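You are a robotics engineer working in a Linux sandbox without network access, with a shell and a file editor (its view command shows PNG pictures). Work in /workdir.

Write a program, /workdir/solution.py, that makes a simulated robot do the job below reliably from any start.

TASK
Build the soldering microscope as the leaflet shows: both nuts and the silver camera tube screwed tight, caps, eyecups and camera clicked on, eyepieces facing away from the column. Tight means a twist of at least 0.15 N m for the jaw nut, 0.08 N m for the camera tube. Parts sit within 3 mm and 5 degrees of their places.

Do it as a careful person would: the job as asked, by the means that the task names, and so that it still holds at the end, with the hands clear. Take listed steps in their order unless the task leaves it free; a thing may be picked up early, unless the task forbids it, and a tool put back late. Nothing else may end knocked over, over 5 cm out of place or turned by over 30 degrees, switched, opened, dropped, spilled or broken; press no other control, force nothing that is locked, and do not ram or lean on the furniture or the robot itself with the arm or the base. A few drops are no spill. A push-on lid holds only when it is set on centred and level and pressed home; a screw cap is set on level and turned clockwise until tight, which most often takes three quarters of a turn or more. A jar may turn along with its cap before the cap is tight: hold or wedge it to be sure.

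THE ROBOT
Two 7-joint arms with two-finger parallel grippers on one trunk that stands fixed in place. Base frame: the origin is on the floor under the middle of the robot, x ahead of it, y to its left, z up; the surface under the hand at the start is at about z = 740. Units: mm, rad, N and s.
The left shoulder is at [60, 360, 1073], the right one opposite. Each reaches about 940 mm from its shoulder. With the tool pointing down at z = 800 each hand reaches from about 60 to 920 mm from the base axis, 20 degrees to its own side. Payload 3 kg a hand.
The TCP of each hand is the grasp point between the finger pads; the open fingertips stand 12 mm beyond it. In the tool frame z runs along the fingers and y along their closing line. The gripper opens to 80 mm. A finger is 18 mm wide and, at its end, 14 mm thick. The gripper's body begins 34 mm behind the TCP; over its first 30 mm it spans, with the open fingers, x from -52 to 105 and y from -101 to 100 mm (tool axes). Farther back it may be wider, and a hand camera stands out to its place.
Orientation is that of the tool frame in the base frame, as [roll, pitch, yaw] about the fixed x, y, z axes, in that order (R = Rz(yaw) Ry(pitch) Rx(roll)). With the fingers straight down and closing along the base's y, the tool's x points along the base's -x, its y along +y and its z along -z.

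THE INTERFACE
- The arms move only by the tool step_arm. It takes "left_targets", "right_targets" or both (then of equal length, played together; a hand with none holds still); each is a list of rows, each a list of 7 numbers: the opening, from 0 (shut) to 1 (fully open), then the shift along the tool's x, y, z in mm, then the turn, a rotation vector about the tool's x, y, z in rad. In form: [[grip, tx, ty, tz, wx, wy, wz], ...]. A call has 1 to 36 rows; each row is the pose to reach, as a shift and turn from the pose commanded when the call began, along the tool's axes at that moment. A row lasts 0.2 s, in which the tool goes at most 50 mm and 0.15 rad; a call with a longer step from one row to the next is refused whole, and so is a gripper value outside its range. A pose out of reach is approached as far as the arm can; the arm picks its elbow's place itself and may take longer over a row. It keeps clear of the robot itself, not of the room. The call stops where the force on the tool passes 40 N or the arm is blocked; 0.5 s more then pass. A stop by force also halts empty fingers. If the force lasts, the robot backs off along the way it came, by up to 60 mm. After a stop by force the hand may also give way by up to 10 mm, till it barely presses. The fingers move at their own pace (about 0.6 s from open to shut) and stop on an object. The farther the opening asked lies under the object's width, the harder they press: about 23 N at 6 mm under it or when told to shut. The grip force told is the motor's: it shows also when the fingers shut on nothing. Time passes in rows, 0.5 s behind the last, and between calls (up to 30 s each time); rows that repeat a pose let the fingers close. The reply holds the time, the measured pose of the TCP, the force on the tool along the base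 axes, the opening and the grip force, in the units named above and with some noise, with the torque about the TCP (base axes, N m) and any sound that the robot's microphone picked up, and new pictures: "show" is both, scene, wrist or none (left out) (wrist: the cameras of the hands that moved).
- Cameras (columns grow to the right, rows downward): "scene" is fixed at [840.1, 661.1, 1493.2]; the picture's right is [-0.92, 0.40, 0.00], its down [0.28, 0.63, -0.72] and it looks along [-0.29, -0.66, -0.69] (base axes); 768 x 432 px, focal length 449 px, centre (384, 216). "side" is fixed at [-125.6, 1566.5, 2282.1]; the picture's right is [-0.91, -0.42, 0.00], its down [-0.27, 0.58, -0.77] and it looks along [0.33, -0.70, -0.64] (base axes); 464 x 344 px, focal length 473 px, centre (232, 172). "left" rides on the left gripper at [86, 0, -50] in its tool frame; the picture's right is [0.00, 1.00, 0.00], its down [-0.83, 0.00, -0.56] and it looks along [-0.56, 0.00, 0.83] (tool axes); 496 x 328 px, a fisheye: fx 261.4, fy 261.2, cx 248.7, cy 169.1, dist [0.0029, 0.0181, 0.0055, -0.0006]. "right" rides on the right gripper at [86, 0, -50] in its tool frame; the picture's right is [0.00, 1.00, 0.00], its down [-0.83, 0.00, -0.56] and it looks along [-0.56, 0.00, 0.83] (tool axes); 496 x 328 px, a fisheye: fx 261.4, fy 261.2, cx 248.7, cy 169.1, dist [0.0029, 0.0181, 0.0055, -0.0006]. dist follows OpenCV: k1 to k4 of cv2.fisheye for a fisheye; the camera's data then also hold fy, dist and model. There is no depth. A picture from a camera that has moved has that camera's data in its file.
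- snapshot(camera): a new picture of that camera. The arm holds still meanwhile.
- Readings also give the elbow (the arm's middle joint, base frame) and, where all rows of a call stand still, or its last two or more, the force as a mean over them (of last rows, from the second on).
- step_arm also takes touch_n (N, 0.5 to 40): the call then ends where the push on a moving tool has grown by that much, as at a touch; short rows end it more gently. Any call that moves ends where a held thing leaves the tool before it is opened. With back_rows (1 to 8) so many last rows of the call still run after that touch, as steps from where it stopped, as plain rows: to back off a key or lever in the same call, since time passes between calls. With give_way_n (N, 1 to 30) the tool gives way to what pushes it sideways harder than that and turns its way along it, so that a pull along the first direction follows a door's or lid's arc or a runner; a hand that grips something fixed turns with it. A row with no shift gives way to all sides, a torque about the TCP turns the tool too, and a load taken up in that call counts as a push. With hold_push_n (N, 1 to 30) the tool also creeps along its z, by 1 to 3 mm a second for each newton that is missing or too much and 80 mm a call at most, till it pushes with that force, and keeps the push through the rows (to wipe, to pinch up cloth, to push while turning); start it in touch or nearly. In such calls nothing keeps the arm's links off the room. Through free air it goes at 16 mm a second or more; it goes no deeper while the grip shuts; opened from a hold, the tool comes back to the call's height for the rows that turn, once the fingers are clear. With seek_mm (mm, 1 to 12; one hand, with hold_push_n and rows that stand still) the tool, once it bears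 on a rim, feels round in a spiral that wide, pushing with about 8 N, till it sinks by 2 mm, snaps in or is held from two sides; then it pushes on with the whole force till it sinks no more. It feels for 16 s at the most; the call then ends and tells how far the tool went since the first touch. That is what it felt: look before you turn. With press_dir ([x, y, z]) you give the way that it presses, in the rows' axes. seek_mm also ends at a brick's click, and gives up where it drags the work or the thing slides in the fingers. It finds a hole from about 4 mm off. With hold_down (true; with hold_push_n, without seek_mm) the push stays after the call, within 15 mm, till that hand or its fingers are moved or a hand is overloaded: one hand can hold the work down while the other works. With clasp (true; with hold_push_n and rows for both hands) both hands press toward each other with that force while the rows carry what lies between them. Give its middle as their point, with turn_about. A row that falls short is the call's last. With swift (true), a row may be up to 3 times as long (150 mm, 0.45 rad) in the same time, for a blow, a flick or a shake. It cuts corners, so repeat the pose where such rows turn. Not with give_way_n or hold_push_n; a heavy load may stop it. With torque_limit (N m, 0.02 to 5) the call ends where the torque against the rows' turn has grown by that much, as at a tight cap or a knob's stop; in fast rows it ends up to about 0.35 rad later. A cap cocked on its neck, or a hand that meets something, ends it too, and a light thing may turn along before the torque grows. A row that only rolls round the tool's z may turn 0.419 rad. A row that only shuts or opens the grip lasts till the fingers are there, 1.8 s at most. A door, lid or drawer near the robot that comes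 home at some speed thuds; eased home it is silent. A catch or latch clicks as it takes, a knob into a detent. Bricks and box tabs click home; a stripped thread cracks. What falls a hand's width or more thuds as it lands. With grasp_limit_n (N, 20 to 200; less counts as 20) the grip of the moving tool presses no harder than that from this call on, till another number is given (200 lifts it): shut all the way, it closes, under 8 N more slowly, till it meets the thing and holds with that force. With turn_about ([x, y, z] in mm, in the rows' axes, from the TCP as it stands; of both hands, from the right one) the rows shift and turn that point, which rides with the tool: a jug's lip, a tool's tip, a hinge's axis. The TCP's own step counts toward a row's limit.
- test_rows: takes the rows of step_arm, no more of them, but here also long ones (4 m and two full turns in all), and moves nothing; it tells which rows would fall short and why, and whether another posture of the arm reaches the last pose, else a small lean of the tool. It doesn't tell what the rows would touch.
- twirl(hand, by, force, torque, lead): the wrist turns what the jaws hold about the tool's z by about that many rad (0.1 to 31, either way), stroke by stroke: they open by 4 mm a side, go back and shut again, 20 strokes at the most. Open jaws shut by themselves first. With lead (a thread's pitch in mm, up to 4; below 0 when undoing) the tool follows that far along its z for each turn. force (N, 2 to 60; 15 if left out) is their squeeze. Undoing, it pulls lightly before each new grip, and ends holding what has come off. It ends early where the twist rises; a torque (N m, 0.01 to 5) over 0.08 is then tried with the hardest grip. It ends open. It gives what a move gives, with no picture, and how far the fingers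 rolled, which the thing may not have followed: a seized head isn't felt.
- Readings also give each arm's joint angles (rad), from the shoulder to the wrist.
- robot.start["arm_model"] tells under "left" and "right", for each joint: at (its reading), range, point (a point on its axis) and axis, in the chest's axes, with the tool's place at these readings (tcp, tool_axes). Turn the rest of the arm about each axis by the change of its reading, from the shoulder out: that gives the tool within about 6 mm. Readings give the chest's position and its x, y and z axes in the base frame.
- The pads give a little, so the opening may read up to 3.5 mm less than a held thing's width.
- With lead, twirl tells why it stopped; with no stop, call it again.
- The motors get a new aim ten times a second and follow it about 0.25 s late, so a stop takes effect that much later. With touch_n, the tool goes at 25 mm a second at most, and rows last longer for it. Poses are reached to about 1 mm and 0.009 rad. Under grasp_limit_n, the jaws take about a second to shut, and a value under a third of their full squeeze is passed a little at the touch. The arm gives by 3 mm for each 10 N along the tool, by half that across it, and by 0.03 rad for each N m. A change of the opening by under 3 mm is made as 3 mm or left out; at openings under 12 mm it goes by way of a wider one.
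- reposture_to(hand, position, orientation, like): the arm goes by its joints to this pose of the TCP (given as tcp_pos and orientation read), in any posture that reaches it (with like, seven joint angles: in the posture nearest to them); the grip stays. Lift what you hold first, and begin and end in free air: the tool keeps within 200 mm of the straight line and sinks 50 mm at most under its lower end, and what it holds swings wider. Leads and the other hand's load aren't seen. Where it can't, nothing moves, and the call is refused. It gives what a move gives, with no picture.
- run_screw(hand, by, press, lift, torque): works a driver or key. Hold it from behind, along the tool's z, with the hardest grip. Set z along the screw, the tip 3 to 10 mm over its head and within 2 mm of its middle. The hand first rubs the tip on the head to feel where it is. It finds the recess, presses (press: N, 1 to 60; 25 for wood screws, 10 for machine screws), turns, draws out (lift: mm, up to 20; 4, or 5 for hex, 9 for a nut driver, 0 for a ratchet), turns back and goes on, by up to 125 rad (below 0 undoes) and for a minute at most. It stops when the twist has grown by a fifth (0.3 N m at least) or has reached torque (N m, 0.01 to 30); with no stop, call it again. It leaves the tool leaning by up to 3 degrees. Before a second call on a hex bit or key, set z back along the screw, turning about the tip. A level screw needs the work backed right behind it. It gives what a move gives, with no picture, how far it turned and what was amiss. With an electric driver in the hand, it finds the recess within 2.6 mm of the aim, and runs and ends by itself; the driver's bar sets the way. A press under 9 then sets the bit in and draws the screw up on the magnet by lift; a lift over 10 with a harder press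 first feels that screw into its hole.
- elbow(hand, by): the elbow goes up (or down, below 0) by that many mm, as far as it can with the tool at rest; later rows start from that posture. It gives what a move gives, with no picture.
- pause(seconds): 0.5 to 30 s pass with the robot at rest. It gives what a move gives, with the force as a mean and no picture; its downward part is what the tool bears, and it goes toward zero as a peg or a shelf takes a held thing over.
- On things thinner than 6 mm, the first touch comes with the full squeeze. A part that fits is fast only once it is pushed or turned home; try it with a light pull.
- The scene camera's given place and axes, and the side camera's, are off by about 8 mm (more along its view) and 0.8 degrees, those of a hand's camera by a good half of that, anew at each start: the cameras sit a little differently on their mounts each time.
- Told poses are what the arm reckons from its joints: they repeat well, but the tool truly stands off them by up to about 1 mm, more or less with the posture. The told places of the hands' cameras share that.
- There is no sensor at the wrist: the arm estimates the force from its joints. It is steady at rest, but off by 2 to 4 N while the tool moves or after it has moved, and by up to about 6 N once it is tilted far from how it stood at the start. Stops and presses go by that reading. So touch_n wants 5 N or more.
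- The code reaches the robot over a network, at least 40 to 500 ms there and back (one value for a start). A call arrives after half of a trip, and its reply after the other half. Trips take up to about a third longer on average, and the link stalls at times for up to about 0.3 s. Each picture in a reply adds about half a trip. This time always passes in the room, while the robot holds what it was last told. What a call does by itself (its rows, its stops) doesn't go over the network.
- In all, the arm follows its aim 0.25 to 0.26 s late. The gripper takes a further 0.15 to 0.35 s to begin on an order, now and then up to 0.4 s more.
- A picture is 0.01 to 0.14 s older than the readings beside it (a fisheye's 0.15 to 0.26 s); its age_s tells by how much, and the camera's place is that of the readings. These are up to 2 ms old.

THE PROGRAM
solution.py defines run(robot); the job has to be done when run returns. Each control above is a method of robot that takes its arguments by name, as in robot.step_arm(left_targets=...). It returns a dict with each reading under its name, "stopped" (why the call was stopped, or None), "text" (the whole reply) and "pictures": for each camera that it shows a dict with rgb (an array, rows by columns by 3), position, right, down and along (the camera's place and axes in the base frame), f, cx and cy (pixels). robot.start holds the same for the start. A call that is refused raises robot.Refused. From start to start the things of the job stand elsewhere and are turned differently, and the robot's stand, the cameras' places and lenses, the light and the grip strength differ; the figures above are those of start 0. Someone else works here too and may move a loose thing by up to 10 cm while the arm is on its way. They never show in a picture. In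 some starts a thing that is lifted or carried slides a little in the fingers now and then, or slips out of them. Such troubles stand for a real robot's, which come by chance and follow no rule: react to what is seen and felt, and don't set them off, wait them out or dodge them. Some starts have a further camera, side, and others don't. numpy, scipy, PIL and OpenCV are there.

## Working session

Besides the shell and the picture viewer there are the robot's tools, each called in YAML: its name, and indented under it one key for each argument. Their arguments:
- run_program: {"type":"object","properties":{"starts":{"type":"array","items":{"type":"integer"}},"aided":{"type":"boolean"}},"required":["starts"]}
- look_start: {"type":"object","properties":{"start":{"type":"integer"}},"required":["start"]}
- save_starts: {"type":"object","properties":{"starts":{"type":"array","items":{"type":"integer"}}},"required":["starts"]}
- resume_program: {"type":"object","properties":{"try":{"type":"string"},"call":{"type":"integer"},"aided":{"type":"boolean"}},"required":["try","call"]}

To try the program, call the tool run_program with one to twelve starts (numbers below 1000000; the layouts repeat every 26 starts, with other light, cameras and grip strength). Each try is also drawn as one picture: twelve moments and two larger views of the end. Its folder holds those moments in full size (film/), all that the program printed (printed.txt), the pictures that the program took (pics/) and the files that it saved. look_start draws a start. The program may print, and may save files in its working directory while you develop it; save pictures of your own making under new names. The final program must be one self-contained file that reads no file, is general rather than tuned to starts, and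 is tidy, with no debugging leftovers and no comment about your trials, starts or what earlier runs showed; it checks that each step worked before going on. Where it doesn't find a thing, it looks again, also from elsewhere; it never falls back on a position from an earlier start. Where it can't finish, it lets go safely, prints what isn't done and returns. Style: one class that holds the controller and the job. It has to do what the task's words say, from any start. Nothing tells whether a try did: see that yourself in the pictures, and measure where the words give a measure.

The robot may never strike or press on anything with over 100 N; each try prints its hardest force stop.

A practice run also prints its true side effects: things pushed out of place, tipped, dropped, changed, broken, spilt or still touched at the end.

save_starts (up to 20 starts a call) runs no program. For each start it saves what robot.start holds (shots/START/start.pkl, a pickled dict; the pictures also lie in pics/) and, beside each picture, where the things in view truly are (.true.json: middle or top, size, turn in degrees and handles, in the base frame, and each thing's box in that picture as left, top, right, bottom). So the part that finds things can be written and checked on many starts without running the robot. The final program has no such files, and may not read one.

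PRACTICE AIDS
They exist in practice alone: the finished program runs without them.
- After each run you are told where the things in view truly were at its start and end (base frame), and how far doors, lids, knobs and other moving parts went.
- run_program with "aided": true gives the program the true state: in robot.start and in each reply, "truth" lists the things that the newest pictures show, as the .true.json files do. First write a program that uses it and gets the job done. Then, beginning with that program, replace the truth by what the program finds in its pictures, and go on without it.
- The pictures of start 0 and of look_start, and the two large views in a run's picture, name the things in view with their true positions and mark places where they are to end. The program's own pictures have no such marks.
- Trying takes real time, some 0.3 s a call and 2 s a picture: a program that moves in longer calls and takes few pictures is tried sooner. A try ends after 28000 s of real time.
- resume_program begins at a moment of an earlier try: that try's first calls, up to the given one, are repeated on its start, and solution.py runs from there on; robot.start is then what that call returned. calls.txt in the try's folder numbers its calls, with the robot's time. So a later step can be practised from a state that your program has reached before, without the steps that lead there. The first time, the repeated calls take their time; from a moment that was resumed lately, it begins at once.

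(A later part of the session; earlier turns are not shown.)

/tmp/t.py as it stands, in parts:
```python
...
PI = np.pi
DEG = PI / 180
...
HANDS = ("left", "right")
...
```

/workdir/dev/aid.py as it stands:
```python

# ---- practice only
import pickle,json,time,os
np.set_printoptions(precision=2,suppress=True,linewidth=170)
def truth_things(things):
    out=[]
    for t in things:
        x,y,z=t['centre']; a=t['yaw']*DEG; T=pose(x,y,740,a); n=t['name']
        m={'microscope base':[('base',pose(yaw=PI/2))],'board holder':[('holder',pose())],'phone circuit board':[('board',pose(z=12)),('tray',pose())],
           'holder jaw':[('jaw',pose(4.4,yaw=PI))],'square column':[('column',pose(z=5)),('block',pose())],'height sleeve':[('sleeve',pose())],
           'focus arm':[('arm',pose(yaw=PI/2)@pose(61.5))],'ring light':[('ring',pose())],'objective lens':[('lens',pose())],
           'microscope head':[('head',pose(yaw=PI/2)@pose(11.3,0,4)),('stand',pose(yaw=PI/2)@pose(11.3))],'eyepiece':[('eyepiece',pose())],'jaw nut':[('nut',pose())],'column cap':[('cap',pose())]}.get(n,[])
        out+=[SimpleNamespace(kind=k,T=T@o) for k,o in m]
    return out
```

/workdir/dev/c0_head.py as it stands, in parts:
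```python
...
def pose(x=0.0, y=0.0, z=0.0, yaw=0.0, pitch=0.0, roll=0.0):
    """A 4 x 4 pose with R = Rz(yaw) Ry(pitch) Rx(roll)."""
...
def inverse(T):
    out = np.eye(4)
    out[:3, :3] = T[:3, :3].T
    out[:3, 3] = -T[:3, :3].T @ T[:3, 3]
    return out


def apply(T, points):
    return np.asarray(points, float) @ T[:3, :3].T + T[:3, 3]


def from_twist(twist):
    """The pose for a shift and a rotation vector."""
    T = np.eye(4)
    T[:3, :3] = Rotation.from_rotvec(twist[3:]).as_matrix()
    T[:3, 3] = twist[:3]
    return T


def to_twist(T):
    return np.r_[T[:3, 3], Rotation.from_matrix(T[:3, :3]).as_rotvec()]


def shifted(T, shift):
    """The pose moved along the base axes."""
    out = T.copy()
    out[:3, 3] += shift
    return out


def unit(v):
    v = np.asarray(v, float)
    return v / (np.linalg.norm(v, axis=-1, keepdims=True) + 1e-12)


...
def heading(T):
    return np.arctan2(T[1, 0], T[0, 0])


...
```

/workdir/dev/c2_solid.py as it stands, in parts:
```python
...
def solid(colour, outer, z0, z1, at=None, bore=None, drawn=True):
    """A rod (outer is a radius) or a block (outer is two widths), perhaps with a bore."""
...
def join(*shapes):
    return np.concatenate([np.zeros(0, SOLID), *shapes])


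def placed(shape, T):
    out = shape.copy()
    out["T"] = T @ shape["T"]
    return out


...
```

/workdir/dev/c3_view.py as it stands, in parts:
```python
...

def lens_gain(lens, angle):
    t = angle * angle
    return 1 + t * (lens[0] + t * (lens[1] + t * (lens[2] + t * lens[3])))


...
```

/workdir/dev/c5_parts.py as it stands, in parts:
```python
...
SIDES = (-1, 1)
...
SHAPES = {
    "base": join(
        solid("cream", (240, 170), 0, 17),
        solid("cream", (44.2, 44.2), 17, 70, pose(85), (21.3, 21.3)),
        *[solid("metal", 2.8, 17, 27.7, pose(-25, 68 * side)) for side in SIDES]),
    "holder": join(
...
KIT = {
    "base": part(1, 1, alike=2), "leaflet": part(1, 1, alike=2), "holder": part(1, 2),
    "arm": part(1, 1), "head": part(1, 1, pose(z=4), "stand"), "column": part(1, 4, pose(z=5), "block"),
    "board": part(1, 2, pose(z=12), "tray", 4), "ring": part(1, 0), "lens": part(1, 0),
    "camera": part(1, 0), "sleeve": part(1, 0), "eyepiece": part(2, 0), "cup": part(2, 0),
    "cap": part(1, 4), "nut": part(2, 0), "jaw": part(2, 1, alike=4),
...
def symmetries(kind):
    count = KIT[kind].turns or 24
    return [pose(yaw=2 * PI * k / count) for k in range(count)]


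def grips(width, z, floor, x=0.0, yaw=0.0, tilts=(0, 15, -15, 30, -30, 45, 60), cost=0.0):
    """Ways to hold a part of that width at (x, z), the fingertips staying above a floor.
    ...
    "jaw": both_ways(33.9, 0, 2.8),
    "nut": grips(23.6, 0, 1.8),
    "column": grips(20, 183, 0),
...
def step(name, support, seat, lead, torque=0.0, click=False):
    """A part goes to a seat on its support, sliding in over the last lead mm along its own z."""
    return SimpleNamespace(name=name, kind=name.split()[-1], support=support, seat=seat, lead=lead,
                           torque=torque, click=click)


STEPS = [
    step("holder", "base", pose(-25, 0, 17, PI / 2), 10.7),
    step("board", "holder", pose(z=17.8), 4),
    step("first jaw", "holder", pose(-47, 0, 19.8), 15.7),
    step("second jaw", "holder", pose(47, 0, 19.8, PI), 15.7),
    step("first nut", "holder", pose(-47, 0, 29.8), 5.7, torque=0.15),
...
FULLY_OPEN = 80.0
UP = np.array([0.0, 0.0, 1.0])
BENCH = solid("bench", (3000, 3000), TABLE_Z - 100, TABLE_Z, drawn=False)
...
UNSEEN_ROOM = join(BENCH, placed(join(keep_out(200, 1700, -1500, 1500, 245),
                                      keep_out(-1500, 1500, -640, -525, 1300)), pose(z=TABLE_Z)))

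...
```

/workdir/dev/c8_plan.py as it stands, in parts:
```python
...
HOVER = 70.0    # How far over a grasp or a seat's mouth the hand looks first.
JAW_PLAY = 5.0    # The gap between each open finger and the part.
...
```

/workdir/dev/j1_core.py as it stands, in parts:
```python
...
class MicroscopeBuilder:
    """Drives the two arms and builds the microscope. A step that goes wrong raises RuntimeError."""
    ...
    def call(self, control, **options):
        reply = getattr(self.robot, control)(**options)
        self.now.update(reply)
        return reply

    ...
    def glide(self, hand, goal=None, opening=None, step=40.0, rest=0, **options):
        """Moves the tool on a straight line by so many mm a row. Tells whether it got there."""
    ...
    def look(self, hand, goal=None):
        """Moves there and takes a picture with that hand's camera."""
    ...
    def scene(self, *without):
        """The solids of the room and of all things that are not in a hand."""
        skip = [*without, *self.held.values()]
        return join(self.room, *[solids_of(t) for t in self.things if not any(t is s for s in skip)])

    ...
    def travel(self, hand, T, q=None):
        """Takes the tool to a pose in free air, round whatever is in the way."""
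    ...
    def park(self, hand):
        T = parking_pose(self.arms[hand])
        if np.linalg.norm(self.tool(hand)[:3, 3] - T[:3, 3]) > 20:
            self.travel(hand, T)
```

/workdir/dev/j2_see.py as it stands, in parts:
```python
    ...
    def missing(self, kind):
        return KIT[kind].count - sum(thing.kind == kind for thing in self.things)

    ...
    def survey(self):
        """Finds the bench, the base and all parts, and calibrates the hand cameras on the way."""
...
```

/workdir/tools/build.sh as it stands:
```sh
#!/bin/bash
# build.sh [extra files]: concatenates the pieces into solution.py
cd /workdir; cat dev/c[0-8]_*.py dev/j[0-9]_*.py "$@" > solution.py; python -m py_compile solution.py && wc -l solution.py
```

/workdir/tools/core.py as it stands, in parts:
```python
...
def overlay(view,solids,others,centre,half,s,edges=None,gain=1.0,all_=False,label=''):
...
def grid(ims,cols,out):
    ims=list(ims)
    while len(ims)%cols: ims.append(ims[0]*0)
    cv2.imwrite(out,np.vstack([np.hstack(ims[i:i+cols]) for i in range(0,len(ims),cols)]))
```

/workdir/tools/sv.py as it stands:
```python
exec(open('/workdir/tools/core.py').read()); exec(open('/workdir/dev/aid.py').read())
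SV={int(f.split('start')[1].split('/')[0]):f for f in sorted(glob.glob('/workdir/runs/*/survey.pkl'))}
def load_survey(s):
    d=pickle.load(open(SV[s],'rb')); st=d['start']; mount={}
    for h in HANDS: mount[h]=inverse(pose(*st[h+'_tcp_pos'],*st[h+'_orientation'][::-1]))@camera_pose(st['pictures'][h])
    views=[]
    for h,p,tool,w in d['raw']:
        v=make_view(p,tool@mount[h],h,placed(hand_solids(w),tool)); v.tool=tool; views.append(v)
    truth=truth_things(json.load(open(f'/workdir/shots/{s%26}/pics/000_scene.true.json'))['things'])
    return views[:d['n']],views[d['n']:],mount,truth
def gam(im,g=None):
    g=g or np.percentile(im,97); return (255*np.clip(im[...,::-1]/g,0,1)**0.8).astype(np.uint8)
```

```bash
cd /workdir; cat > dev/j4_hands.py <<'EOF'

    # ------------------------------------------------------------ taking and putting

    def locate(self, thing, views, doubt):
        """Corrects a thing's pose by close views. Tells whether they show it."""
        item = fit(SHAPES[thing.kind], thing.T, doubt, [self.with_load(view) for view in views],
                   self.scene(thing), thing.T)
        if item.support > FAINT:
            thing.T = item.T
        return item.support > FAINT

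    def with_load(self, view):
        thing = self.held[view.hand]
        if thing is None:
            return view
        return changed_view(view, placed(SHAPES[thing.kind], view.tool @ thing.in_hand))

    def gauge(self, hand, views, shift, lean):
        """Corrects how the thing sits in the fingers. Tells whether the views show it there."""
        thing, tool = self.held[hand], views[-1].tool
        riding = [changed_view(view, self.scene(), tool @ inverse(view.tool)) for view in views]
        item = fit(SHAPES[thing.kind], tool @ thing.in_hand, [shift, 0.4, shift, 0.006, lean, 0.006],
                   riding, join(), tool)
        if item.support > FAINT:
            thing.in_hand = inverse(tool) @ item.T
        return item.support > FAINT

    def pick(self, plan):
        hand, thing, grip = plan.hand, plan.thing, plan.grip
        thing.T = plan.take.T
        self.park(HANDS[hand == "left"])
        self.travel(hand, plan.take.high, plan.take.q)
        self.opening[hand] = min(grip.width + 2 * JAW_PLAY, FULLY_OPEN)
        turn = 1e-4 if KIT[thing.kind].turns == 0 and abs(thing.T[2, 2]) > 0.9 else 0.05
        views = [self.look(hand)]
        doubt = [3, 3, 0.7, 1e-4, 1e-4, turn]
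        self.locate(thing, views, doubt)
        views.append(self.look(hand, shifted(thing.T @ grip.T, 25 * UP)))
        self.locate(thing, views, doubt)
        self.glide(hand, thing.T @ grip.T, step=5, touch_n=8)
        self.glide(hand, opening=max(grip.width - 10, 0), rest=2)
        thing.in_hand = inverse(self.tool(hand)) @ thing.T
        thing.in_hand[1, 3] = 0
        self.held[hand] = thing
        self.glide(hand, shifted(self.aim[hand], 10 * UP), step=4)
        view = self.look(hand, shifted(self.aim[hand], (HOVER - 10) * UP))
        self.gauge(hand, [view], 0.7, 0.03)

    def put(self, plan, step):
        hand, thing = plan.hand, plan.thing
        support = self.built[step.support]
        seat = inverse(support.T) @ plan.put.T

        def over(height):
            return support.T @ seat @ pose(z=height) @ inverse(thing.in_hand)

        self.travel(hand, plan.put.high, plan.put.q)
        views = []
        for side in SIDES:
            tool = over(step.lead + 50)
            back = unit((tool[:3, 0] - tool[:3, 2]) * [1, 1, 0]) if abs(plan.grip.tilt) < 0.6 else -unit(tool[:3, 2] * [1, 1, 0])
            views.append(self.look(hand, shifted(tool, 20 * side * tool[:3, 1] + 15 * back)))
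        self.gauge(hand, views, 1.0, 0.03)
        tilt = 1e-4 if support.kind in ("base", "holder") else 0.015
        turn = 0.02 if KIT[support.kind].turns else 1e-4
        self.locate(support, views, [2, 2, 1, tilt, tilt, turn])
        views.append(self.look(hand, over(step.lead + 12)))
        self.locate(support, views, [1, 1, 1, tilt, tilt, turn])
        self.gauge(hand, views, 0.5, 0.02)
        self.glide(hand, over(step.lead + 3), step=3, rest=1)
        lag = self.aim[hand] @ inverse(self.tool(hand))
        self.glide(hand, lag @ over(max(step.lead - 8, -3)), step=1.5, touch_n=7)
        if step.lead > 5 and not self.now["stopped"]:
            self.glide(hand, lag @ over(min(8, step.lead - 8)), step=5, touch_n=9)
            if not self.now["stopped"]:
                self.glide(hand, lag @ over(-3), step=1.5, touch_n=7)
        left = (inverse(support.T @ seat) @ self.tool(hand) @ thing.in_hand)[2, 3]
        print("   left", round(left, 1))
        axis = (support.T @ seat)[:3, 2]
        down = (-axis @ self.tool(hand)[:3, :3]).tolist()
        if left > (step.lead - 1.5) and not step.torque and not step.click:
            self.glide(hand, rest=2, hold_push_n=8, seek_mm=3, press_dir=down)
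        if step.click:
            self.glide(hand, rest=10, hold_push_n=25, press_dir=down)
        if step.torque:
            self.call("twirl", hand=hand, by=14, force=20, torque=step.torque * 1.4, lead=1.0)
            self.aim[hand] = self.tool(hand)
        thing.T = self.tool(hand) @ thing.in_hand
        if step.torque:
            thing.T = support.T @ seat
        self.held[hand] = None
        self.glide(hand, opening=plan.grip.width + 2 * JAW_PLAY, rest=2)
        views = [self.look(hand, shifted(self.aim[hand], axis * 30))]
        views.append(self.look(hand, shifted(self.aim[hand], axis * max(40, step.lead + 20))))
        self.locate(thing, views, [1.5, 1.5, 1.5, 0.015, 0.015, 0.02 if KIT[thing.kind].turns else 1e-4])
        print("   off", to_twist(inverse(support.T @ seat) @ thing.T) * [1, 1, 1, 57, 57, 57])
        thing.built = True
        self.built[step.name] = thing

    def do(self, step):
        goal = self.built[step.support].T @ step.seat
        if step.kind == "head":
            goal = goal @ pose(yaw=heading(self.built["base"].T) - heading(goal))
        things = [thing for thing in self.things if thing.kind == step.kind and not thing.built]
        plan = self.plan(things, [goal @ turn for turn in symmetries(step.kind)], goal[:3, 2] * (step.lead + 50))
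        print(step.name, plan.hand, round(plan.grip.tilt / DEG), plan.grip.T[:3, 3], round(plan.take.cost, 1), round(plan.put.cost, 1))
        self.pick(plan)
        self.put(plan, step)
EOF
python - <<'EOF'
p='/workdir/dev/c3_view.py'; s=open(p).read()
s=s.replace('''def lens_gain(''','''def changed_view(view, blockers, move=np.eye(4)):
    """The view with more things in the way, and moved together with them."""
    out = SimpleNamespace(**vars(view))
    out.T, out.blockers = move @ view.T, placed(join(view.blockers, blockers), move)
    return out


def lens_gain(''',1)
open(p,'w').write(s)
EOF
cat > dev/log.py <<'EOF'

# ---- practice only: logging and checkpoints
import traceback
REC=[]; NC=[0]; VERB=[True]
_call=MicroscopeBuilder.call
def _c(self,control,**o):
    try: r=_call(self,control,**o)
    finally: NC[0]+=1
    h=o.get('hand') or ('left' if 'left_targets' in o else 'right')
    odd=r.get('stopped') or r.get('sound') or control in('twirl','pause') or 'hold_push_n' in o or 'torque_limit' in o
    if control!='snapshot':
        t=r['text']; extra=' | '.join(l for l in t.split('\n') if not l.startswith(('left_','right_','clock','chest','Picture','picture')) and l.strip())
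        line=f"  #{NC[0]} {control[:5]} {h[0]} {[k for k in o if k not in('hand','left_targets','right_targets','position','orientation','like')]} p={np.array(r[h+'_tcp_pos'])} F={np.array(r[h+'_wrist_force'])} Tz={r[h+'_ft_torque'][2]} w={r[h+'_grip_width']} t={r['clock']} {extra[:400]}"
        open('trace.txt','a').write(line+'\n')
        if odd and VERB[0]: print(line)
    return r
MicroscopeBuilder.call=_c
_look=MicroscopeBuilder.look
def _l(self,hand,goal=None):
    v=_look(self,hand,goal); v.n=NC[0]; return v
MicroscopeBuilder.look=_l
_fit=fit
def fit(shape,T,doubt,views,scene,axes=None):
    it=_fit(shape,T,doubt,views,scene,axes); who=sys._getframe(1).f_code.co_name
    if who!='find':
        kind=[k for k in SHAPES if SHAPES[k] is shape]; kind=kind[0] if kind else '?'
        REC.append(dict(who=who,kind=kind,shape=shape,T0=T,T=it.T,doubt=doubt,axes=axes,scene=scene,support=it.support,call=NC[0],views=[{k:x for k,x in vars(v).items() if k not in('image','layers')} for v in views]))
        line=f"  [{len(REC)-1}] {who} {kind} sup {it.support:.2f} seen {it.seen:.0f} move {it.move*[1,1,1,57,57,57]} err {it.error[:3]}"
        open('trace.txt','a').write(line+'\n')
        if VERB[0]: print(line)
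    return it
import sys
def save(b,name):
    pickle.dump(({k:v for k,v in vars(b).items() if k not in('robot','now','views')},NC[0]),open(f'ck_{name.replace(" ","_")}.pkl','wb')); print('== before',name,'call',NC[0],'clock',b.now['clock'])
def load(robot,path):
    b=MicroscopeBuilder.__new__(MicroscopeBuilder); d,NC[0]=pickle.load(open(path,'rb')); vars(b).update(d); b.robot=robot; b.now=dict(robot.start); return b
def finish():
    pickle.dump(REC,open('rec.pkl','wb')); print('cpu',round(time.process_time()))
EOF
cat > dev/r1.py <<'EOF'
def run(robot):
    b=MicroscopeBuilder(robot)
    try:
        b.survey(); print([k for k in KIT if b.missing(k)])
        for st in STEPS[:6]:
            save(b,st.name); b.do(st)
        save(b,STEPS[6].name)
    except Exception: traceback.print_exc(file=sys.stdout)
    finish()
EOF
tools/build.sh dev/aid.py dev/log.py dev/r1.py
```

```text
1444 solution.py
```

run_program:
  starts: [0]

```text
start 0: the program ran to its end; ended at 60 s after 32 calls; force stops 0; side effects: none; picture: runs/009_start0/film.png
truly, at the start (base frame, mm): microscope base middle [581.0, -29.0, 775.0], turned -87.0 degrees; board holder middle [540.0, 263.0, 758.0], turned 55.0 degrees; phone circuit board middle [411.0, 151.0, 754.0], turned -99.0 degrees; holder jaw middle [541.0, 398.0, 745.0], turned 149.0 degrees; holder jaw middle [562.0, 145.0, 745.0], turned -2.0 degrees; square column middle [672.0, 153.0, 845.0], turned -84.0 degrees; height sleeve middle [376.0, -44.0, 775.0], turned -113.0 degrees; focus arm middle [817.0, 225.0, 769.0], turned 118.0 degrees; ring light middle [663.0, -347.0, 758.0], turned -34.0 degrees; objective lens middle [523.0, -427.0, 754.0], turned -87.0 degrees; microscope head middle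 [659.0, -211.0, 806.0], turned -75.0 degrees; eyepiece middle [780.0, 29.0, 763.0], turned -21.0 degrees; eyepiece middle [407.0, -263.0, 763.0], turned -179.0 degrees; jaw nut middle [565.0, -313.0, 747.0], turned 55.0 degrees; jaw nut middle [456.0, -268.0, 747.0], turned -110.0 degrees; column cap middle [493.0, 129.0, 748.0], turned 97.0 degrees
truly, at the end (base frame, mm): microscope base middle [581.0, -29.0, 775.0], turned -87.0 degrees; board holder middle [540.0, 263.0, 758.0], turned 55.0 degrees; phone circuit board middle [411.0, 151.0, 754.0], turned -99.0 degrees; holder jaw middle [541.0, 398.0, 745.0], turned 149.0 degrees; holder jaw middle [562.0, 145.0, 745.0], turned -2.0 degrees; square column middle [672.0, 153.0, 845.0], turned -84.0 degrees; height sleeve middle [376.0, -44.0, 775.0], turned -113.0 degrees; focus arm middle [817.0, 225.0, 769.0], turned 118.0 degrees; ring light middle [663.0, -347.0, 758.0], turned -34.0 degrees; objective lens middle [523.0, -427.0, 754.0], turned -87.0 degrees; microscope head middle [659.0, -211.0, 806.0], turned -75.0 degrees; eyepiece middle [780.0, 29.0, 763.0], turned -21.0 degrees; eyepiece middle [407.0, -263.0, 763.0], turned -179.0 degrees; jaw nut middle [565.0, -313.0, 747.0], turned 55.0 degrees; jaw nut middle [456.0, -268.0, 747.0], turned -110.0 degrees; column cap middle [493.0, 129.0, 748.0], turned 97.0 degrees
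Traceback (most recent call last):
  File "solution.py", line 1439, in run
    b.survey(); print([k for k in KIT if b.missing(k)])
    ~~~~~~~~^^
  File "solution.py", line 1211, in survey
    views += self.overview(hand)
             ~~~~~~~~~~~~~^^^^^^
  File "solution.py", line 1152, in overview
    self.travel(hand, aimed_tool(self.mount[hand], (x, y * side, 1130), bearing * side * DEG, slant * DEG))
    ~~~~~~~~~~~^^^^^^^^^^^^^^^^^^^^^^^^^^^^^^^^^^^^^^^^^^^^^^^^^^^^^^^^^^^^^^^^^^^^^^^^^^^^^^^^^^^^^^^^^^^^
  File "solution.py", line 1115, in travel
    for via in self.route(hand, q):
               ~~~~~~~~~~^^^^^^^^^
  File "solution.py", line 1106, in route
    raise RuntimeError(f"no clear way for the {hand} arm")
RuntimeError: no clear way for the right arm
cpu 1
```

```bash
cd /workdir; sed -i 's/keep_out(-1500, 1500, -640, -525, 1300)/keep_out(-1500, 1500, -640, -540, 1300)/' dev/c5_parts.py; tail -5 runs/009_start0/trace.txt; tail -3 runs/009_start0/calls.txt | cut -c1-200; ls runs/009_start0/pics | head -8; tools/build.sh dev/aid.py dev/log.py dev/r1.py
```

```text
  #28 step_ r ['show'] p=[ 736.5 -111.2 1071.3] F=[-0.6 -0.4 -1.5] Tz=0.0 w=80.1 t=52.2 right joints allow a turn about the tool's z of: [1.571, -4.363]
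  #29 repos r [] p=[ 719.4 -331.5 1071.5] F=[ 1.3  2.1 -1.1] Tz=-0.07 w=80.1 t=54.1 
  #30 step_ r ['show'] p=[ 719.5 -330.2 1070.7] F=[ 0.8  0.2 -0.2] Tz=-0.07 w=80.1 t=55.6 right joints allow a turn about the tool's z of: [2.094, -3.84]
  #31 repos r [] p=[ 644.8 -324.2 1054.3] F=[ 0.9 -0.5  0.1] Tz=0.08 w=80.1 t=58.5 
  #32 step_ r ['show'] p=[ 644.9 -323.9 1054.4] F=[ 1.4 -0.6  0.7] Tz=0.11 w=80.1 t=59.9 right joints allow a turn about the tool's z of: [1.047, -4.887]
30 55.6 s step_arm
31 58.5 s reposture_to
32 59.9 s step_arm
000_left.json
000_left.png
000_right.json
000_right.png
000_scene.json
000_scene.png
000_side.json
000_side.png
1444 solution.py
```

run_program:
  starts: [0]

```text
start 0: the program ran to its end; ended at 495 s after 175 calls; force stops 0; side effects: none; picture: runs/010_start0/film.png
truly, at the start (base frame, mm): microscope base middle [581.0, -29.0, 775.0], turned -87.0 degrees; board holder middle [540.0, 263.0, 758.0], turned 55.0 degrees; phone circuit board middle [411.0, 151.0, 754.0], turned -99.0 degrees; holder jaw middle [541.0, 398.0, 745.0], turned 149.0 degrees; holder jaw middle [562.0, 145.0, 745.0], turned -2.0 degrees; square column middle [672.0, 153.0, 845.0], turned -84.0 degrees; height sleeve middle [376.0, -44.0, 775.0], turned -113.0 degrees; focus arm middle [817.0, 225.0, 769.0], turned 118.0 degrees; ring light middle [663.0, -347.0, 758.0], turned -34.0 degrees; objective lens middle [523.0, -427.0, 754.0], turned -87.0 degrees; microscope head middle [659.0, -211.0, 806.0], turned -75.0 degrees; eyepiece middle [780.0, 29.0, 763.0], turned -21.0 degrees; eyepiece middle [407.0, -263.0, 763.0], turned -179.0 degrees; jaw nut middle [565.0, -313.0, 747.0], turned 55.0 degrees; jaw nut middle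 [456.0, -268.0, 747.0], turned -110.0 degrees; column cap middle [493.0, 129.0, 748.0], turned 97.0 degrees
truly, at the end (base frame, mm): microscope base middle [581.0, -29.0, 775.0], turned -87.0 degrees; board holder middle [557.0, -31.0, 778.0], turned -87.0 degrees; phone circuit board middle [557.0, -31.0, 780.0], turned -87.0 degrees; holder jaw middle [559.0, -74.0, 785.0], turned -87.0 degrees; holder jaw middle [554.0, 12.0, 785.0], turned 93.0 degrees; square column middle [672.0, 153.0, 845.0], turned -84.0 degrees; height sleeve middle [376.0, -44.0, 775.0], turned -113.0 degrees; focus arm middle [817.0, 225.0, 769.0], turned 118.0 degrees; ring light middle [663.0, -347.0, 758.0], turned -34.0 degrees; objective lens middle [523.0, -427.0, 754.0], turned -87.0 degrees; microscope head middle [659.0, -211.0, 806.0], turned -75.0 degrees; eyepiece middle [780.0, 29.0, 763.0], turned -21.0 degrees; eyepiece middle [407.0, -263.0, 763.0], turned -179.0 degrees; jaw nut middle [554.0, 16.0, 800.0], turned -38.0 degrees; jaw nut middle [559.0, -78.0, 800.0], turned -50.0 degrees; column cap middle [493.0, 129.0, 748.0], turned 97.0 degrees
.25 0.41]
  [35] gauge nut sup 0.41 seen 134 move [-0.65  0.13  0.45 -0.07 -0.73 -0.02] err [0.57 0.23 0.41]
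  [36] locate holder sup 0.41 seen 373 move [-0.1  -0.03 -0.06  0.    0.    0.12] err [0.3  0.31 0.42]
  [37] locate holder sup 0.39 seen 580 move [-0.14 -0.02 -0.18  0.    0.    0.  ] err [0.26 0.27 0.35]
  [38] gauge nut sup 0.41 seen 198 move [-0.32  0.01  0.2  -0.01 -0.29 -0.  ] err [0.37 0.22 0.29]
  #152 step_ r ['touch_n'] p=[558.  -78.6 810.7] F=[ 0.1 -0.4  2. ] Tz=0.01 w=23.1 t=353.2 right joints allow a turn about the tool's z of: [5.061, -2.094] | stopped in row 7 (right hand): the force on the tool changed by as much as was asked; the commanded pose now lies on the row's line, as far along as the tool got
   left 4.7
  #153 twirl r ['by', 'force', 'torque', 'lead'] p=[555.1 -77.3 814.4] F=[-0.9 -0.3  0. ] Tz=0.06 w=36.6 t=398.8 fingers rolled: 13.998 | strokes: 5
  [39] locate nut sup 0.53 seen 122 move [-0.6   0.63  2.57  0.26  0.08 -0.  ] err [0.35 0.57 0.56]
   off [-0.6   0.63  2.57  0.26  0.08 -0.  ]
== before second nut call 156 clock 403.2
second nut right -15 [ 0.   0.  15.8] 1.0 0.1
  [40] locate nut sup 0.69 seen 51 move [-0.21  0.39  0.12 -0.   -0.    0.  ] err [0.67 0.33 0.54]
  [41] locate nut sup 0.70 seen 111 move [-0.32  0.12  0.28  0.   -0.    0.  ] err [0.51 0.27 0.36]
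  [42] gauge nut sup 0.40 seen 71 move [ 0.09  0.12 -0.15  0.02 -0.12 -0.01] err [0.57 0.26 0.42]
  [43] gauge nut sup 0.49 seen 137 move [ 0.61  0.02 -0.41 -0.06 -0.23  0.02] err [0.54 0.23 0.4 ]
  [44] locate holder sup 0.52 seen 411 move [ 0.19 -0.86 -0.24 -0.    0.    0.09] err [0.28 0.29 0.29]
  [45] locate holder sup 0.51 seen 654 move [ 0.2   0.1   0.08 -0.    0.   -0.01] err [0.25 0.25 0.26]
  [46] gauge nut sup 0.44 seen 206 move [ 0.13  0.01 -0.08 -0.06  0.03  0.02] err [0.36 0.22 0.29]
  #171 step_ r ['touch_n'] p=[554.4  15.6 811.5] F=[-0.3 -1.3  0.5] Tz=-0.01 w=22.8 t=436.8 right joints allow a turn about the tool's z of: [2.094, -5.061] | stopped in row 5 (right hand): the force on the tool changed by as much as was asked; the commanded pose now lies on the row's line, as far along as the tool got
   left 6.6
  #172 twirl r ['by', 'force', 'torque', 'lead'] p=[550.6  15.1 814. ] F=[ 0.6 -1.1  1. ] Tz=0.1 w=36.0 t=489.9 fingers rolled: 13.998 | strokes: 6
  [47] locate nut sup 0.39 seen 107 move [ 0.57 -2.59  1.97 -0.28  0.15  0.  ] err [0.36 0.62 0.62]
   off [ 0.57 -2.59  1.97 -0.28  0.15  0.  ]
== before column call 175 clock 494.4
cpu 48
```

```bash
cd /workdir; sed 's/right joints allow[^|]*|//; s/left joints allow[^|]*|//; s/; the commanded pose now.*//' runs/010_start0/printed.txt | head -56 | cut -c1-190; ls runs/010_start0/pics | tail -3; du -sh runs/010_start0; df -h /workdir | tail -1
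```

```text
[]
== before holder call 54 clock 124.3
holder left 30 [31.    0.   28.04] 0.2 0.4
  [0] locate holder sup 0.58 seen 198 move [-0.62 -0.31 -0.03  0.    0.   -0.  ] err [0.34 0.33 0.33]
  [1] locate holder sup 0.52 seen 448 move [ 0.03  0.06  0.11  0.   -0.    0.01] err [0.28 0.27 0.26]
  [2] gauge holder sup 0.51 seen 291 move [ 0.   -0.03 -0.07 -0.06 -0.25  0.09] err [0.31 0.24 0.3 ]
  [3] gauge holder sup 0.46 seen 555 move [-0.41 -0.06  0.12 -0.11  0.17  0.02] err [0.28 0.22 0.27]
  [4] locate base sup 0.59 seen 435 move [ 0.89 -0.    0.14 -0.    0.   -0.06] err [0.29 0.29 0.26]
  [5] locate base sup 0.56 seen 685 move [-0.09 -0.07  0.11 -0.    0.    0.04] err [0.26 0.25 0.24]
  [6] gauge holder sup 0.46 seen 828 move [-0.04 -0.03  0.02 -0.02  0.03  0.01] err [0.23 0.21 0.23]
  #70 step_ l ['touch_n'] p=[554.5   0.5 787.9] F=[ 1.3  0.4 -2.2] Tz=0.06 w=41.7 t=177.3  stopped in row 3 (left hand): the force on the tool changed by as much as was asked
   left 3.2
  [7] locate holder sup 0.60 seen 427 move [-0.26 -0.27  0.1   0.11 -0.    0.08] err [0.28 0.28 0.28]
   off [ 0.11  0.31  3.3   0.21 -0.   -0.27]
== before board call 73 clock 182.1
board right 0 [0.  0.  7.8] 0.1 1.8
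  [8] locate board sup 0.63 seen 112 move [-1.01 -0.23  0.28 -0.   -0.   -0.23] err [0.46 0.32 0.45]
  [9] locate board sup 0.67 seen 271 move [ 0.34  0.2  -0.21 -0.    0.    0.07] err [0.33 0.27 0.32]
  [10] gauge board sup 0.73 seen 160 move [-0.64  0.17  0.54 -0.01  0.15 -0.01] err [0.33 0.24 0.31]
  [11] gauge board sup 0.73 seen 337 move [-0.17  0.07  0.11 -0.03 -0.06  0.04] err [0.3  0.22 0.28]
  [12] locate holder sup 0.40 seen 354 move [-0.69  0.98 -0.   -0.   -0.    0.03] err [0.28 0.28 0.33]
  [13] locate holder sup 0.37 seen 572 move [ 0.01  0.14  0.02 -0.   -0.   -0.03] err [0.25 0.25 0.27]
  [14] gauge board sup 0.70 seen 510 move [-0.    0.02  0.   -0.01 -0.04  0.01] err [0.25 0.21 0.23]
   left -0.4
  [15] locate board sup 0.59 seen 244 move [-1.23  0.43  0.83  0.1  -0.55  0.12] err [0.37 0.27 0.39]
   off [-0.76  0.23  0.4  -0.12 -0.38  0.19]
== before first jaw call 91 clock 220.2
first jaw left 0 [ 0.   0.  14.8] 1.0 0.9
  [16] locate jaw sup 0.74 seen 57 move [-0.15  0.65 -0.56  0.   -0.   -0.13] err [0.48 0.35 0.57]
  [17] locate jaw sup 0.75 seen 130 move [-0.17  0.02 -0.11  0.   -0.   -0.28] err [0.38 0.28 0.4 ]
  [18] gauge jaw sup 0.71 seen 99 move [ 0.05 -0.15 -0.22 -0.08  0.29  0.2 ] err [0.37 0.25 0.34]
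  [19] gauge jaw sup 0.70 seen 182 move [ 0.77 -0.14 -0.57 -0.03  0.51  0.23] err [0.34 0.22 0.31]
  [20] locate holder sup 0.58 seen 335 move [ 0.49 -0.76 -0.36 -0.   -0.    0.02] err [0.29 0.27 0.3 ]
  [21] locate holder sup 0.54 seen 459 move [ 0.1  -0.1   0.11 -0.   -0.   -0.01] err [0.26 0.25 0.27]
  [22] gauge jaw sup 0.71 seen 291 move [ 0.14 -0.05 -0.12  0.13 -0.05  0.22] err [0.26 0.21 0.25]
  #114 step_ l ['touch_n'] p=[558.9 -79.2 795.2] F=[ 1.3 -0.4  0.8] Tz=-0.02 w=33.6 t=271.9  stopped in row 8 (left hand): the force on the tool changed by as much as was asked
   left 1.8
  [23] locate jaw sup 0.81 seen 184 move [ 0.46 -0.09 -1.17 -0.21 -0.69  0.25] err [0.36 0.28 0.39]
   off [ 0.59 -0.36  0.69 -0.1  -1.15  0.3 ]
== before second jaw call 117 clock 276.9
second jaw right -15 [ 0.   0.  16.8] 1.1 1.4
  [24] locate jaw sup 0.63 seen 62 move [-0.46 -0.31 -0.17 -0.   -0.   -0.2 ] err [0.55 0.34 0.54]
  [25] locate jaw sup 0.71 seen 139 move [ 0.07  0.25  0.15  0.   -0.   -0.11] err [0.39 0.28 0.34]
  [26] gauge jaw sup 0.64 seen 108 move [ 0.27  0.19 -0.15 -0.11  0.15  0.02] err [0.36 0.25 0.32]
  [27] gauge jaw sup 0.58 seen 184 move [-0.31  0.13  0.24  0.11 -0.05 -0.13] err [0.35 0.22 0.3 ]
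  [28] locate holder sup 0.56 seen 266 move [-0.89  0.65  0.22 -0.    0.   -0.03] err [0.35 0.27 0.32]
  [29] locate holder sup 0.56 seen 424 move [ 0.01 -0.03  0.01 -0.    0.    0.06] err [0.29 0.24 0.27]
  [30] gauge jaw sup 0.59 seen 275 move [-0.03  0.08  0.03  0.09 -0.01 -0.11] err [0.27 0.21 0.25]
   left -0.3
  [31] locate jaw sup 0.78 seen 177 move [ 0.01  0.21 -0.31 -0.06 -0.18  0.07] err [0.39 0.28 0.34]
   off [-0.14  0.43 -0.58 -0.2  -0.38 -0.2 ]
== before first nut call 137 clock 319.3
first nut right 15 [ 0.   0.  15.8] 0.7 0.1
  [32] locate nut sup 0.59 seen 46 move [-0.2   0.3  -0.01 -0.   -0.    0.  ] err [0.53 0.34 0.65]
  [33] locate nut sup 0.60 seen 101 move [ 0.22  0.09  0.15 -0.   -0.    0.  ] err [0.45 0.28 0.51]
  [34] gauge nut sup 0.37 seen 66 move [-0.03  0.11  0.14 -0.05 -0.35 -0.01] err [0.56 0.25 0.41]
210_right.png
211_right.json
211_right.png
21M	runs/010_start0
/dev/vda        252G  2.4G   79G   3% /
```

```bash
cd /workdir; cat > tools/rec.py <<'EOF'
exec(open('/workdir/tools/sv.py').read())
from PIL import Image
class Run:
    def __init__(s,n):
        s.d=glob.glob(f'/workdir/runs/{n}*')[0]; s.R=pickle.load(open(s.d+'/rec.pkl','rb'))
        s.files=sorted(f for f in glob.glob(s.d+'/pics/*.png'))
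    def view(s,d):
        v=SimpleNamespace(**d); f=d.get('file')
        if f is None:
            if not hasattr(s,'J'): s.J=[(f,json.load(open(f[:-3]+'json'))) for f in s.files if f[-8:-4] in('left','ight')]
            f=min((x for x in s.J if v.hand in x[0]),key=lambda x:np.linalg.norm(np.array(x[1]['position'])-apply(v.tool,[86,0,-50]))+100*np.linalg.norm(np.array(x[1]['right'])-v.tool[:3,1]))[0]
        v.image=cv2.GaussianBlur(np.array(Image.open(f).convert('RGB'),np.float32),(0,0),0.6); v.file=f; return v
    def show(s,i,half=60,sc=3,which=None,raw=False,centre=None):
        r=s.R[i]; out=[]
        for k,d in enumerate(r['views']):
            if which is not None and k not in [w%len(r['views']) for w in which]: continue
            v=s.view(d); S=placed(r['shape'],r['T']); c=S['T'][:,:3,3].mean(0) if centre is None else apply(r['T'],centre)
            if raw: out.append(overlay(v,None,None,c,half,sc,label=f'{i} raw'))
            out.append(overlay(v,S,r['scene'],c,half,sc,label=f"{i} {r['who']} {r['kind']} {r['support']:.2f}"))
        return out
EOF
cat runs/010_start0/pics/210_right.json; ls runs/010_start0/pics | sed -n 9,30p | tr '\n' ' '; cat > /tmp/v.py <<'EOF'
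exec(open('/workdir/tools/rec.py').read())
r=Run('010'); grid(r.show(5,130,2,[2],True,[-25,0,20])+r.show(7,130,2,[0],True),2,'/tmp/o.png')
EOF
python /tmp/v.py
```

```text
{"position": [524.8, 100.0, 888.6], "right": [0.9522, 0.1767, 0.2492], "down": [-0.0003, -0.8152, 0.5792], "along": [0.3056, -0.5516, -0.7762], "f": 261.4, "cx": 248.7, "cy": 169.1, "fy": 261.2, "dist": [0.0029, 0.0181, 0.0055, -0.0006], "model": "fisheye", "age_s": 0.229}003_left.json 003_left.png 006_left.json 006_left.png 009_left.json 009_left.png 011_left.json 011_left.png 014_left.json 014_left.png 017_left.json 017_left.png 020_left.json 020_left.png 022_left.json 022_left.png 026_right.json 026_right.png 029_right.json 029_right.png 031_right.json 031_right.png 
```

View /tmp/o.png

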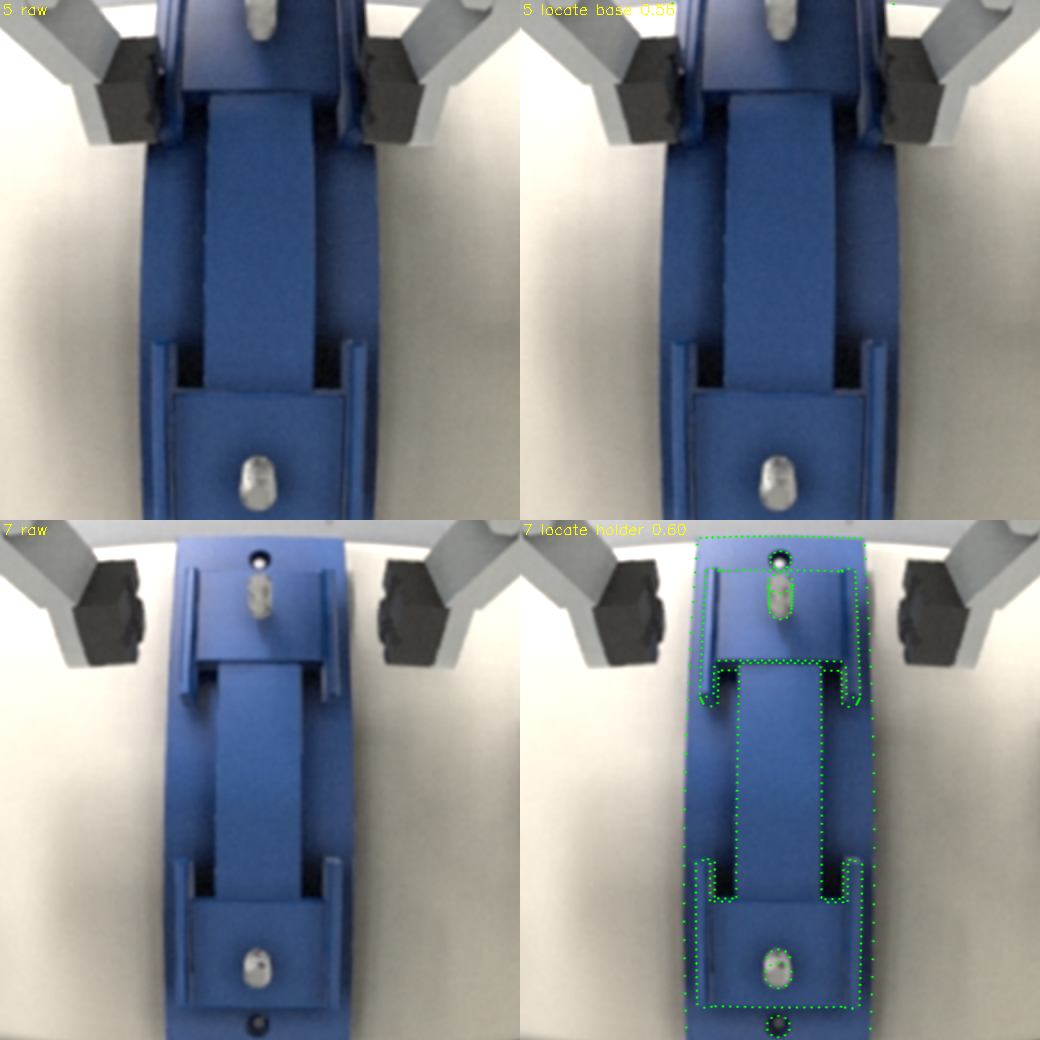

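```bash
cd /workdir; cat > /tmp/v.py <<'EOF'
exec(open('/workdir/tools/rec.py').read())
V,C,m,tr=load_survey(0); F,b,me=pickle.load(open('/tmp/det0.pkl','rb'))
o=[]
for v in C: v.T=v.T@from_twist(me[v.hand])
for k,c in ((2,[-118,83,15]),(2,[-25,68,22]),(2,[70,20,30]),(0,[-118,-83,15])):
    o.append(overlay(C[k],None,None,apply(b.T,c),32,4)); 
for k,c in ((2,[-118,83,15]),(2,[-25,68,22]),(2,[70,20,30]),(0,[-118,-83,15])):
    o.append(overlay(C[k],placed(SHAPES['base'],b.T),BENCH,apply(b.T,c),32,4,all_=True)); 
grid(o,4,'/tmp/o.png')
EOF
python /tmp/v.py
```

```text
(no output)
```

View /tmp/o.png

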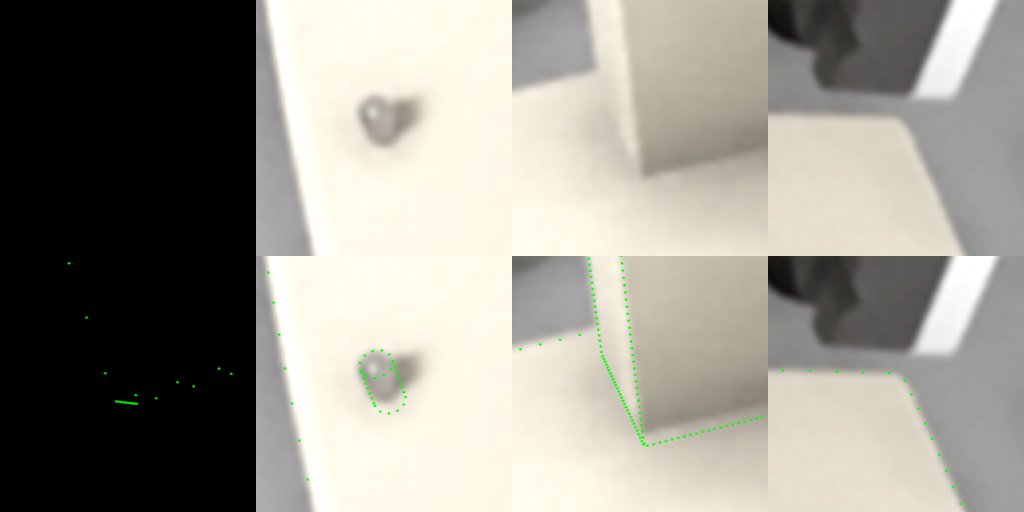

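```bash
cd /workdir; python - <<'EOF'
p='dev/c5_parts.py'; s=open(p).read()
s=s.replace('''        solid("cream", (240, 170), 0, 17),
        solid("cream", (44.2, 44.2), 17, 70, pose(85), (21.3, 21.3)),
        *[solid("metal", 2.8, 17, 27.7, pose(-25, 68 * side)) for side in SIDES]),''','''        solid("cream", (240, 170), 0, 17), solid("cream", (230, 160), 17, 20, drawn=False),
        solid("cream", (44.2, 44.2), 20, 70, pose(85), (21.3, 21.3)),
        *[solid("metal", 2.8, 20, 27.7, pose(-25, 68 * side)) for side in SIDES]),''')
s=s.replace('pose(-25, 0, 17, PI / 2), 10.7)','pose(-25, 0, 20, PI / 2), 8)')
s=s.replace('"nut": grips(23.6, 0, 1.8),','"nut": grips(23.6, 0, 1.8, tilts=(0,)),')
open(p,'w').write(s)
p='dev/log.py'; s=open(p).read()
s=s.replace("if not l.startswith(('left_','right_',","if not l.startswith(('left_','right_','left joints','right joints',").replace("{extra[:400]}","{extra.replace('; the commanded pose now lies on the row'+chr(39)+'s line, as far along as the tool got','').replace('the force on the tool changed by as much as was asked','touch')[:400]}")
s=s.replace("v=_look(self,hand,goal); v.n=NC[0]; return v","v=_look(self,hand,goal); v.n=NC[0]; return v")
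open(p,'w').write(s)
p='dev/j4_hands.py'; s=open(p).read()
s=s.replace('''            self.call("twirl", hand=hand, by=14, force=20, torque=step.torque * 1.4, lead=1.0)
            self.aim[hand] = self.tool(hand)
''','''            self.screw(hand, step, plan)
''')
open(p,'w').write(s)
EOF
cat > dev/r1.py <<'EOF'
def screw(self,hand,step,plan):
    if step.name=='first nut':
        for k in range(3):
            r=self.call("twirl", hand=hand, by=10, force=20, torque=0.22, lead=1.0)
            print(r['text'][-500:])
            self.aim[hand] = self.tool(hand)
            if 'rolled: 9.9' not in r['text'] and 'rolled: 10' not in r['text']: break
    else:
        w=plan.grip.width
        for k in range(9):
            for j in range(2):
                rows=[[(w-10)/80,0,0,0,0,0,0.2*(i+1)] for i in range(5)]
                r=self.call('step_arm',**{hand+'_targets':rows},hold_push_n=4,torque_limit=0.25); self.aim[hand]=self.tool(hand)
                if r['stopped']: break
            if r['stopped']: break
            self.glide(hand,opening=w+8,rest=1); self.glide(hand,self.aim[hand]@pose(yaw=-2)); self.glide(hand,opening=w-10,rest=1)
MicroscopeBuilder.screw=screw
def run(robot):
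    b=load(robot,'/workdir/runs/010_start0/ck_first_nut.pkl')
    try:
        for st in STEPS[4:6]:
            save(b,st.name); b.do(st)
        save(b,STEPS[6].name)
    except Exception: traceback.print_exc(file=sys.stdout)
    finish()
EOF
tools/build.sh dev/aid.py dev/log.py dev/r1.py; sed -n 135,139p runs/010_start0/calls.txt
```

```text
1459 solution.py
135 316.3 s step_arm
136 317.7 s step_arm
137 319.3 s step_arm
138 324.9 s reposture_to
139 327.6 s reposture_to
```

resume_program:
  try: "010_start0"
  call: 137

```text
start 0: the program ran to its end; ended at 573 s after 65 calls; force stops 0; side effects: none; picture: runs/011_start0/film.png
truly, at the start (base frame, mm): microscope base middle [581.0, -29.0, 775.0], turned -87.0 degrees; board holder middle [540.0, 263.0, 758.0], turned 55.0 degrees; phone circuit board middle [411.0, 151.0, 754.0], turned -99.0 degrees; holder jaw middle [541.0, 398.0, 745.0], turned 149.0 degrees; holder jaw middle [562.0, 145.0, 745.0], turned -2.0 degrees; square column middle [672.0, 153.0, 845.0], turned -84.0 degrees; height sleeve middle [376.0, -44.0, 775.0], turned -113.0 degrees; focus arm middle [817.0, 225.0, 769.0], turned 118.0 degrees; ring light middle [663.0, -347.0, 758.0], turned -34.0 degrees; objective lens middle [523.0, -427.0, 754.0], turned -87.0 degrees; microscope head middle [659.0, -211.0, 806.0], turned -75.0 degrees; eyepiece middle [780.0, 29.0, 763.0], turned -21.0 degrees; eyepiece middle [407.0, -263.0, 763.0], turned -179.0 degrees; jaw nut middle [565.0, -313.0, 747.0], turned 55.0 degrees; jaw nut middle [456.0, -268.0, 747.0], turned -110.0 degrees; column cap middle [493.0, 129.0, 748.0], turned 97.0 degrees
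truly, at the end (base frame, mm): microscope base middle [581.0, -29.0, 775.0], turned -87.0 degrees; board holder middle [556.0, -30.0, 778.0], turned -87.0 degrees; phone circuit board middle [556.0, -31.0, 780.0], turned -87.0 degrees; holder jaw middle [558.0, -73.0, 785.0], turned -88.0 degrees; holder jaw middle [553.0, 13.0, 785.0], turned 94.0 degrees; square column middle [672.0, 153.0, 845.0], turned -84.0 degrees; height sleeve middle [376.0, -44.0, 775.0], turned -113.0 degrees; focus arm middle [817.0, 225.0, 769.0], turned 118.0 degrees; ring light middle [663.0, -347.0, 758.0], turned -34.0 degrees; objective lens middle [523.0, -427.0, 754.0], turned -87.0 degrees; microscope head middle [659.0, -211.0, 806.0], turned -75.0 degrees; eyepiece middle [780.0, 29.0, 763.0], turned -21.0 degrees; eyepiece middle [407.0, -263.0, 763.0], turned -179.0 degrees; jaw nut middle [553.0, 17.0, 801.0], turned -173.0 degrees; jaw nut middle [558.0, -77.0, 798.0], turned -19.0 degrees; column cap middle [493.0, 129.0, 748.0], turned 97.0 degrees
]
   off [-0.53  0.51  0.23 -0.27  0.01  0.  ]
== before second nut call 158 clock 477.4
second nut right 0 [ 0.   0.  13.8] 2.0 0.1
  [8] locate nut sup 0.64 seen 46 move [-0.23  0.42  0.09  0.   -0.   -0.  ] err [0.62 0.33 0.61]
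  [9] locate nut sup 0.64 seen 106 move [ 0.   -0.05  0.13 -0.   -0.    0.  ] err [0.49 0.27 0.43]
  [10] gauge nut sup 0.35 seen 70 move [-0.04  0.12 -0.34 -0.09 -0.2  -0.  ] err [0.56 0.26 0.41]
  [11] gauge nut sup 0.40 seen 138 move [-0.23  0.08  0.06 -0.13 -0.2  -0.  ] err [0.59 0.23 0.41]
  [12] locate holder sup 0.52 seen 390 move [ 0.03  0.18 -0.08 -0.    0.    0.11] err [0.29 0.29 0.31]
  [13] locate holder sup 0.52 seen 616 move [ 0.14  0.12  0.03 -0.    0.    0.02] err [0.26 0.26 0.27]
  [14] gauge nut sup 0.42 seen 203 move [-0.16  0.    0.1  -0.13 -0.02 -0.  ] err [0.37 0.21 0.29]
  #173 step_ r ['touch_n'] p=[553.5  15.7 808.9] F=[ 1.  -0.7  2.1] Tz=0.03 w=22.8 t=507.5 stopped in row 5 (right hand): touch
   left 5.5
  #174 step_ r ['hold_push_n', 'torque_limit'] p=[553.6  15.6 808.8] F=[-1.9 -1.   4.6] Tz=-0.08 w=22.8 t=509.3 
  #175 step_ r ['hold_push_n', 'torque_limit'] p=[553.4  14.8 808.7] F=[ 0.2 -0.4 -0.2] Tz=0.03 w=22.8 t=511.5 
  #179 step_ r ['hold_push_n', 'torque_limit'] p=[553.7  16.  808.6] F=[-1.3 -2.8  5.6] Tz=0.01 w=22.8 t=521.4 
  #180 step_ r ['hold_push_n', 'torque_limit'] p=[553.6  16.  808.5] F=[ 1.4 -0.9  4.1] Tz=-0.06 w=22.8 t=523.5 
  #184 step_ r ['hold_push_n', 'torque_limit'] p=[553.4  16.  806.1] F=[ 0.8 -0.1  1.2] Tz=0.07 w=23.1 t=533.5 
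  #185 step_ r ['hold_push_n', 'torque_limit'] p=[553.5  16.  805.9] F=[ 0.4 -0.4  4.7] Tz=0.02 w=23.1 t=535.4 
  #189 step_ r ['hold_push_n', 'torque_limit'] p=[553.3  15.7 803.7] F=[-0.5 -1.8  4.8] Tz=-0.03 w=23.4 t=545.2 
  #190 step_ r ['hold_push_n', 'torque_limit'] p=[553.2  15.7 803.5] F=[0.9 1.1 2.2] Tz=-0.04 w=23.4 t=547.1 
  #194 step_ r ['hold_push_n', 'torque_limit'] p=[553.4  16.1 802.2] F=[0.7 1.8 3. ] Tz=0.0 w=23.4 t=556.6 
  #195 step_ r ['hold_push_n', 'torque_limit'] p=[553.6  16.  802.1] F=[ 2.4 -0.3  5.2] Tz=0.04 w=23.4 t=558.6 
  #199 step_ r ['hold_push_n', 'torque_limit'] p=[554.   15.9 801.1] F=[ 1.3 -0.9 -0.4] Tz=0.12 w=23.1 t=567.5 stopped in row 3 (right hand): the torque grew by the amount asked; the commanded pose is now the measured one
  [15] locate nut sup 0.55 seen 121 move [ 0.78 -0.05  3.21 -0.04 -0.2   0.  ] err [0.55 0.31 0.51]
   off [ 0.78 -0.05  3.21 -0.04 -0.2   0.  ]
== before column call 202 clock 572.5
cpu 5
```

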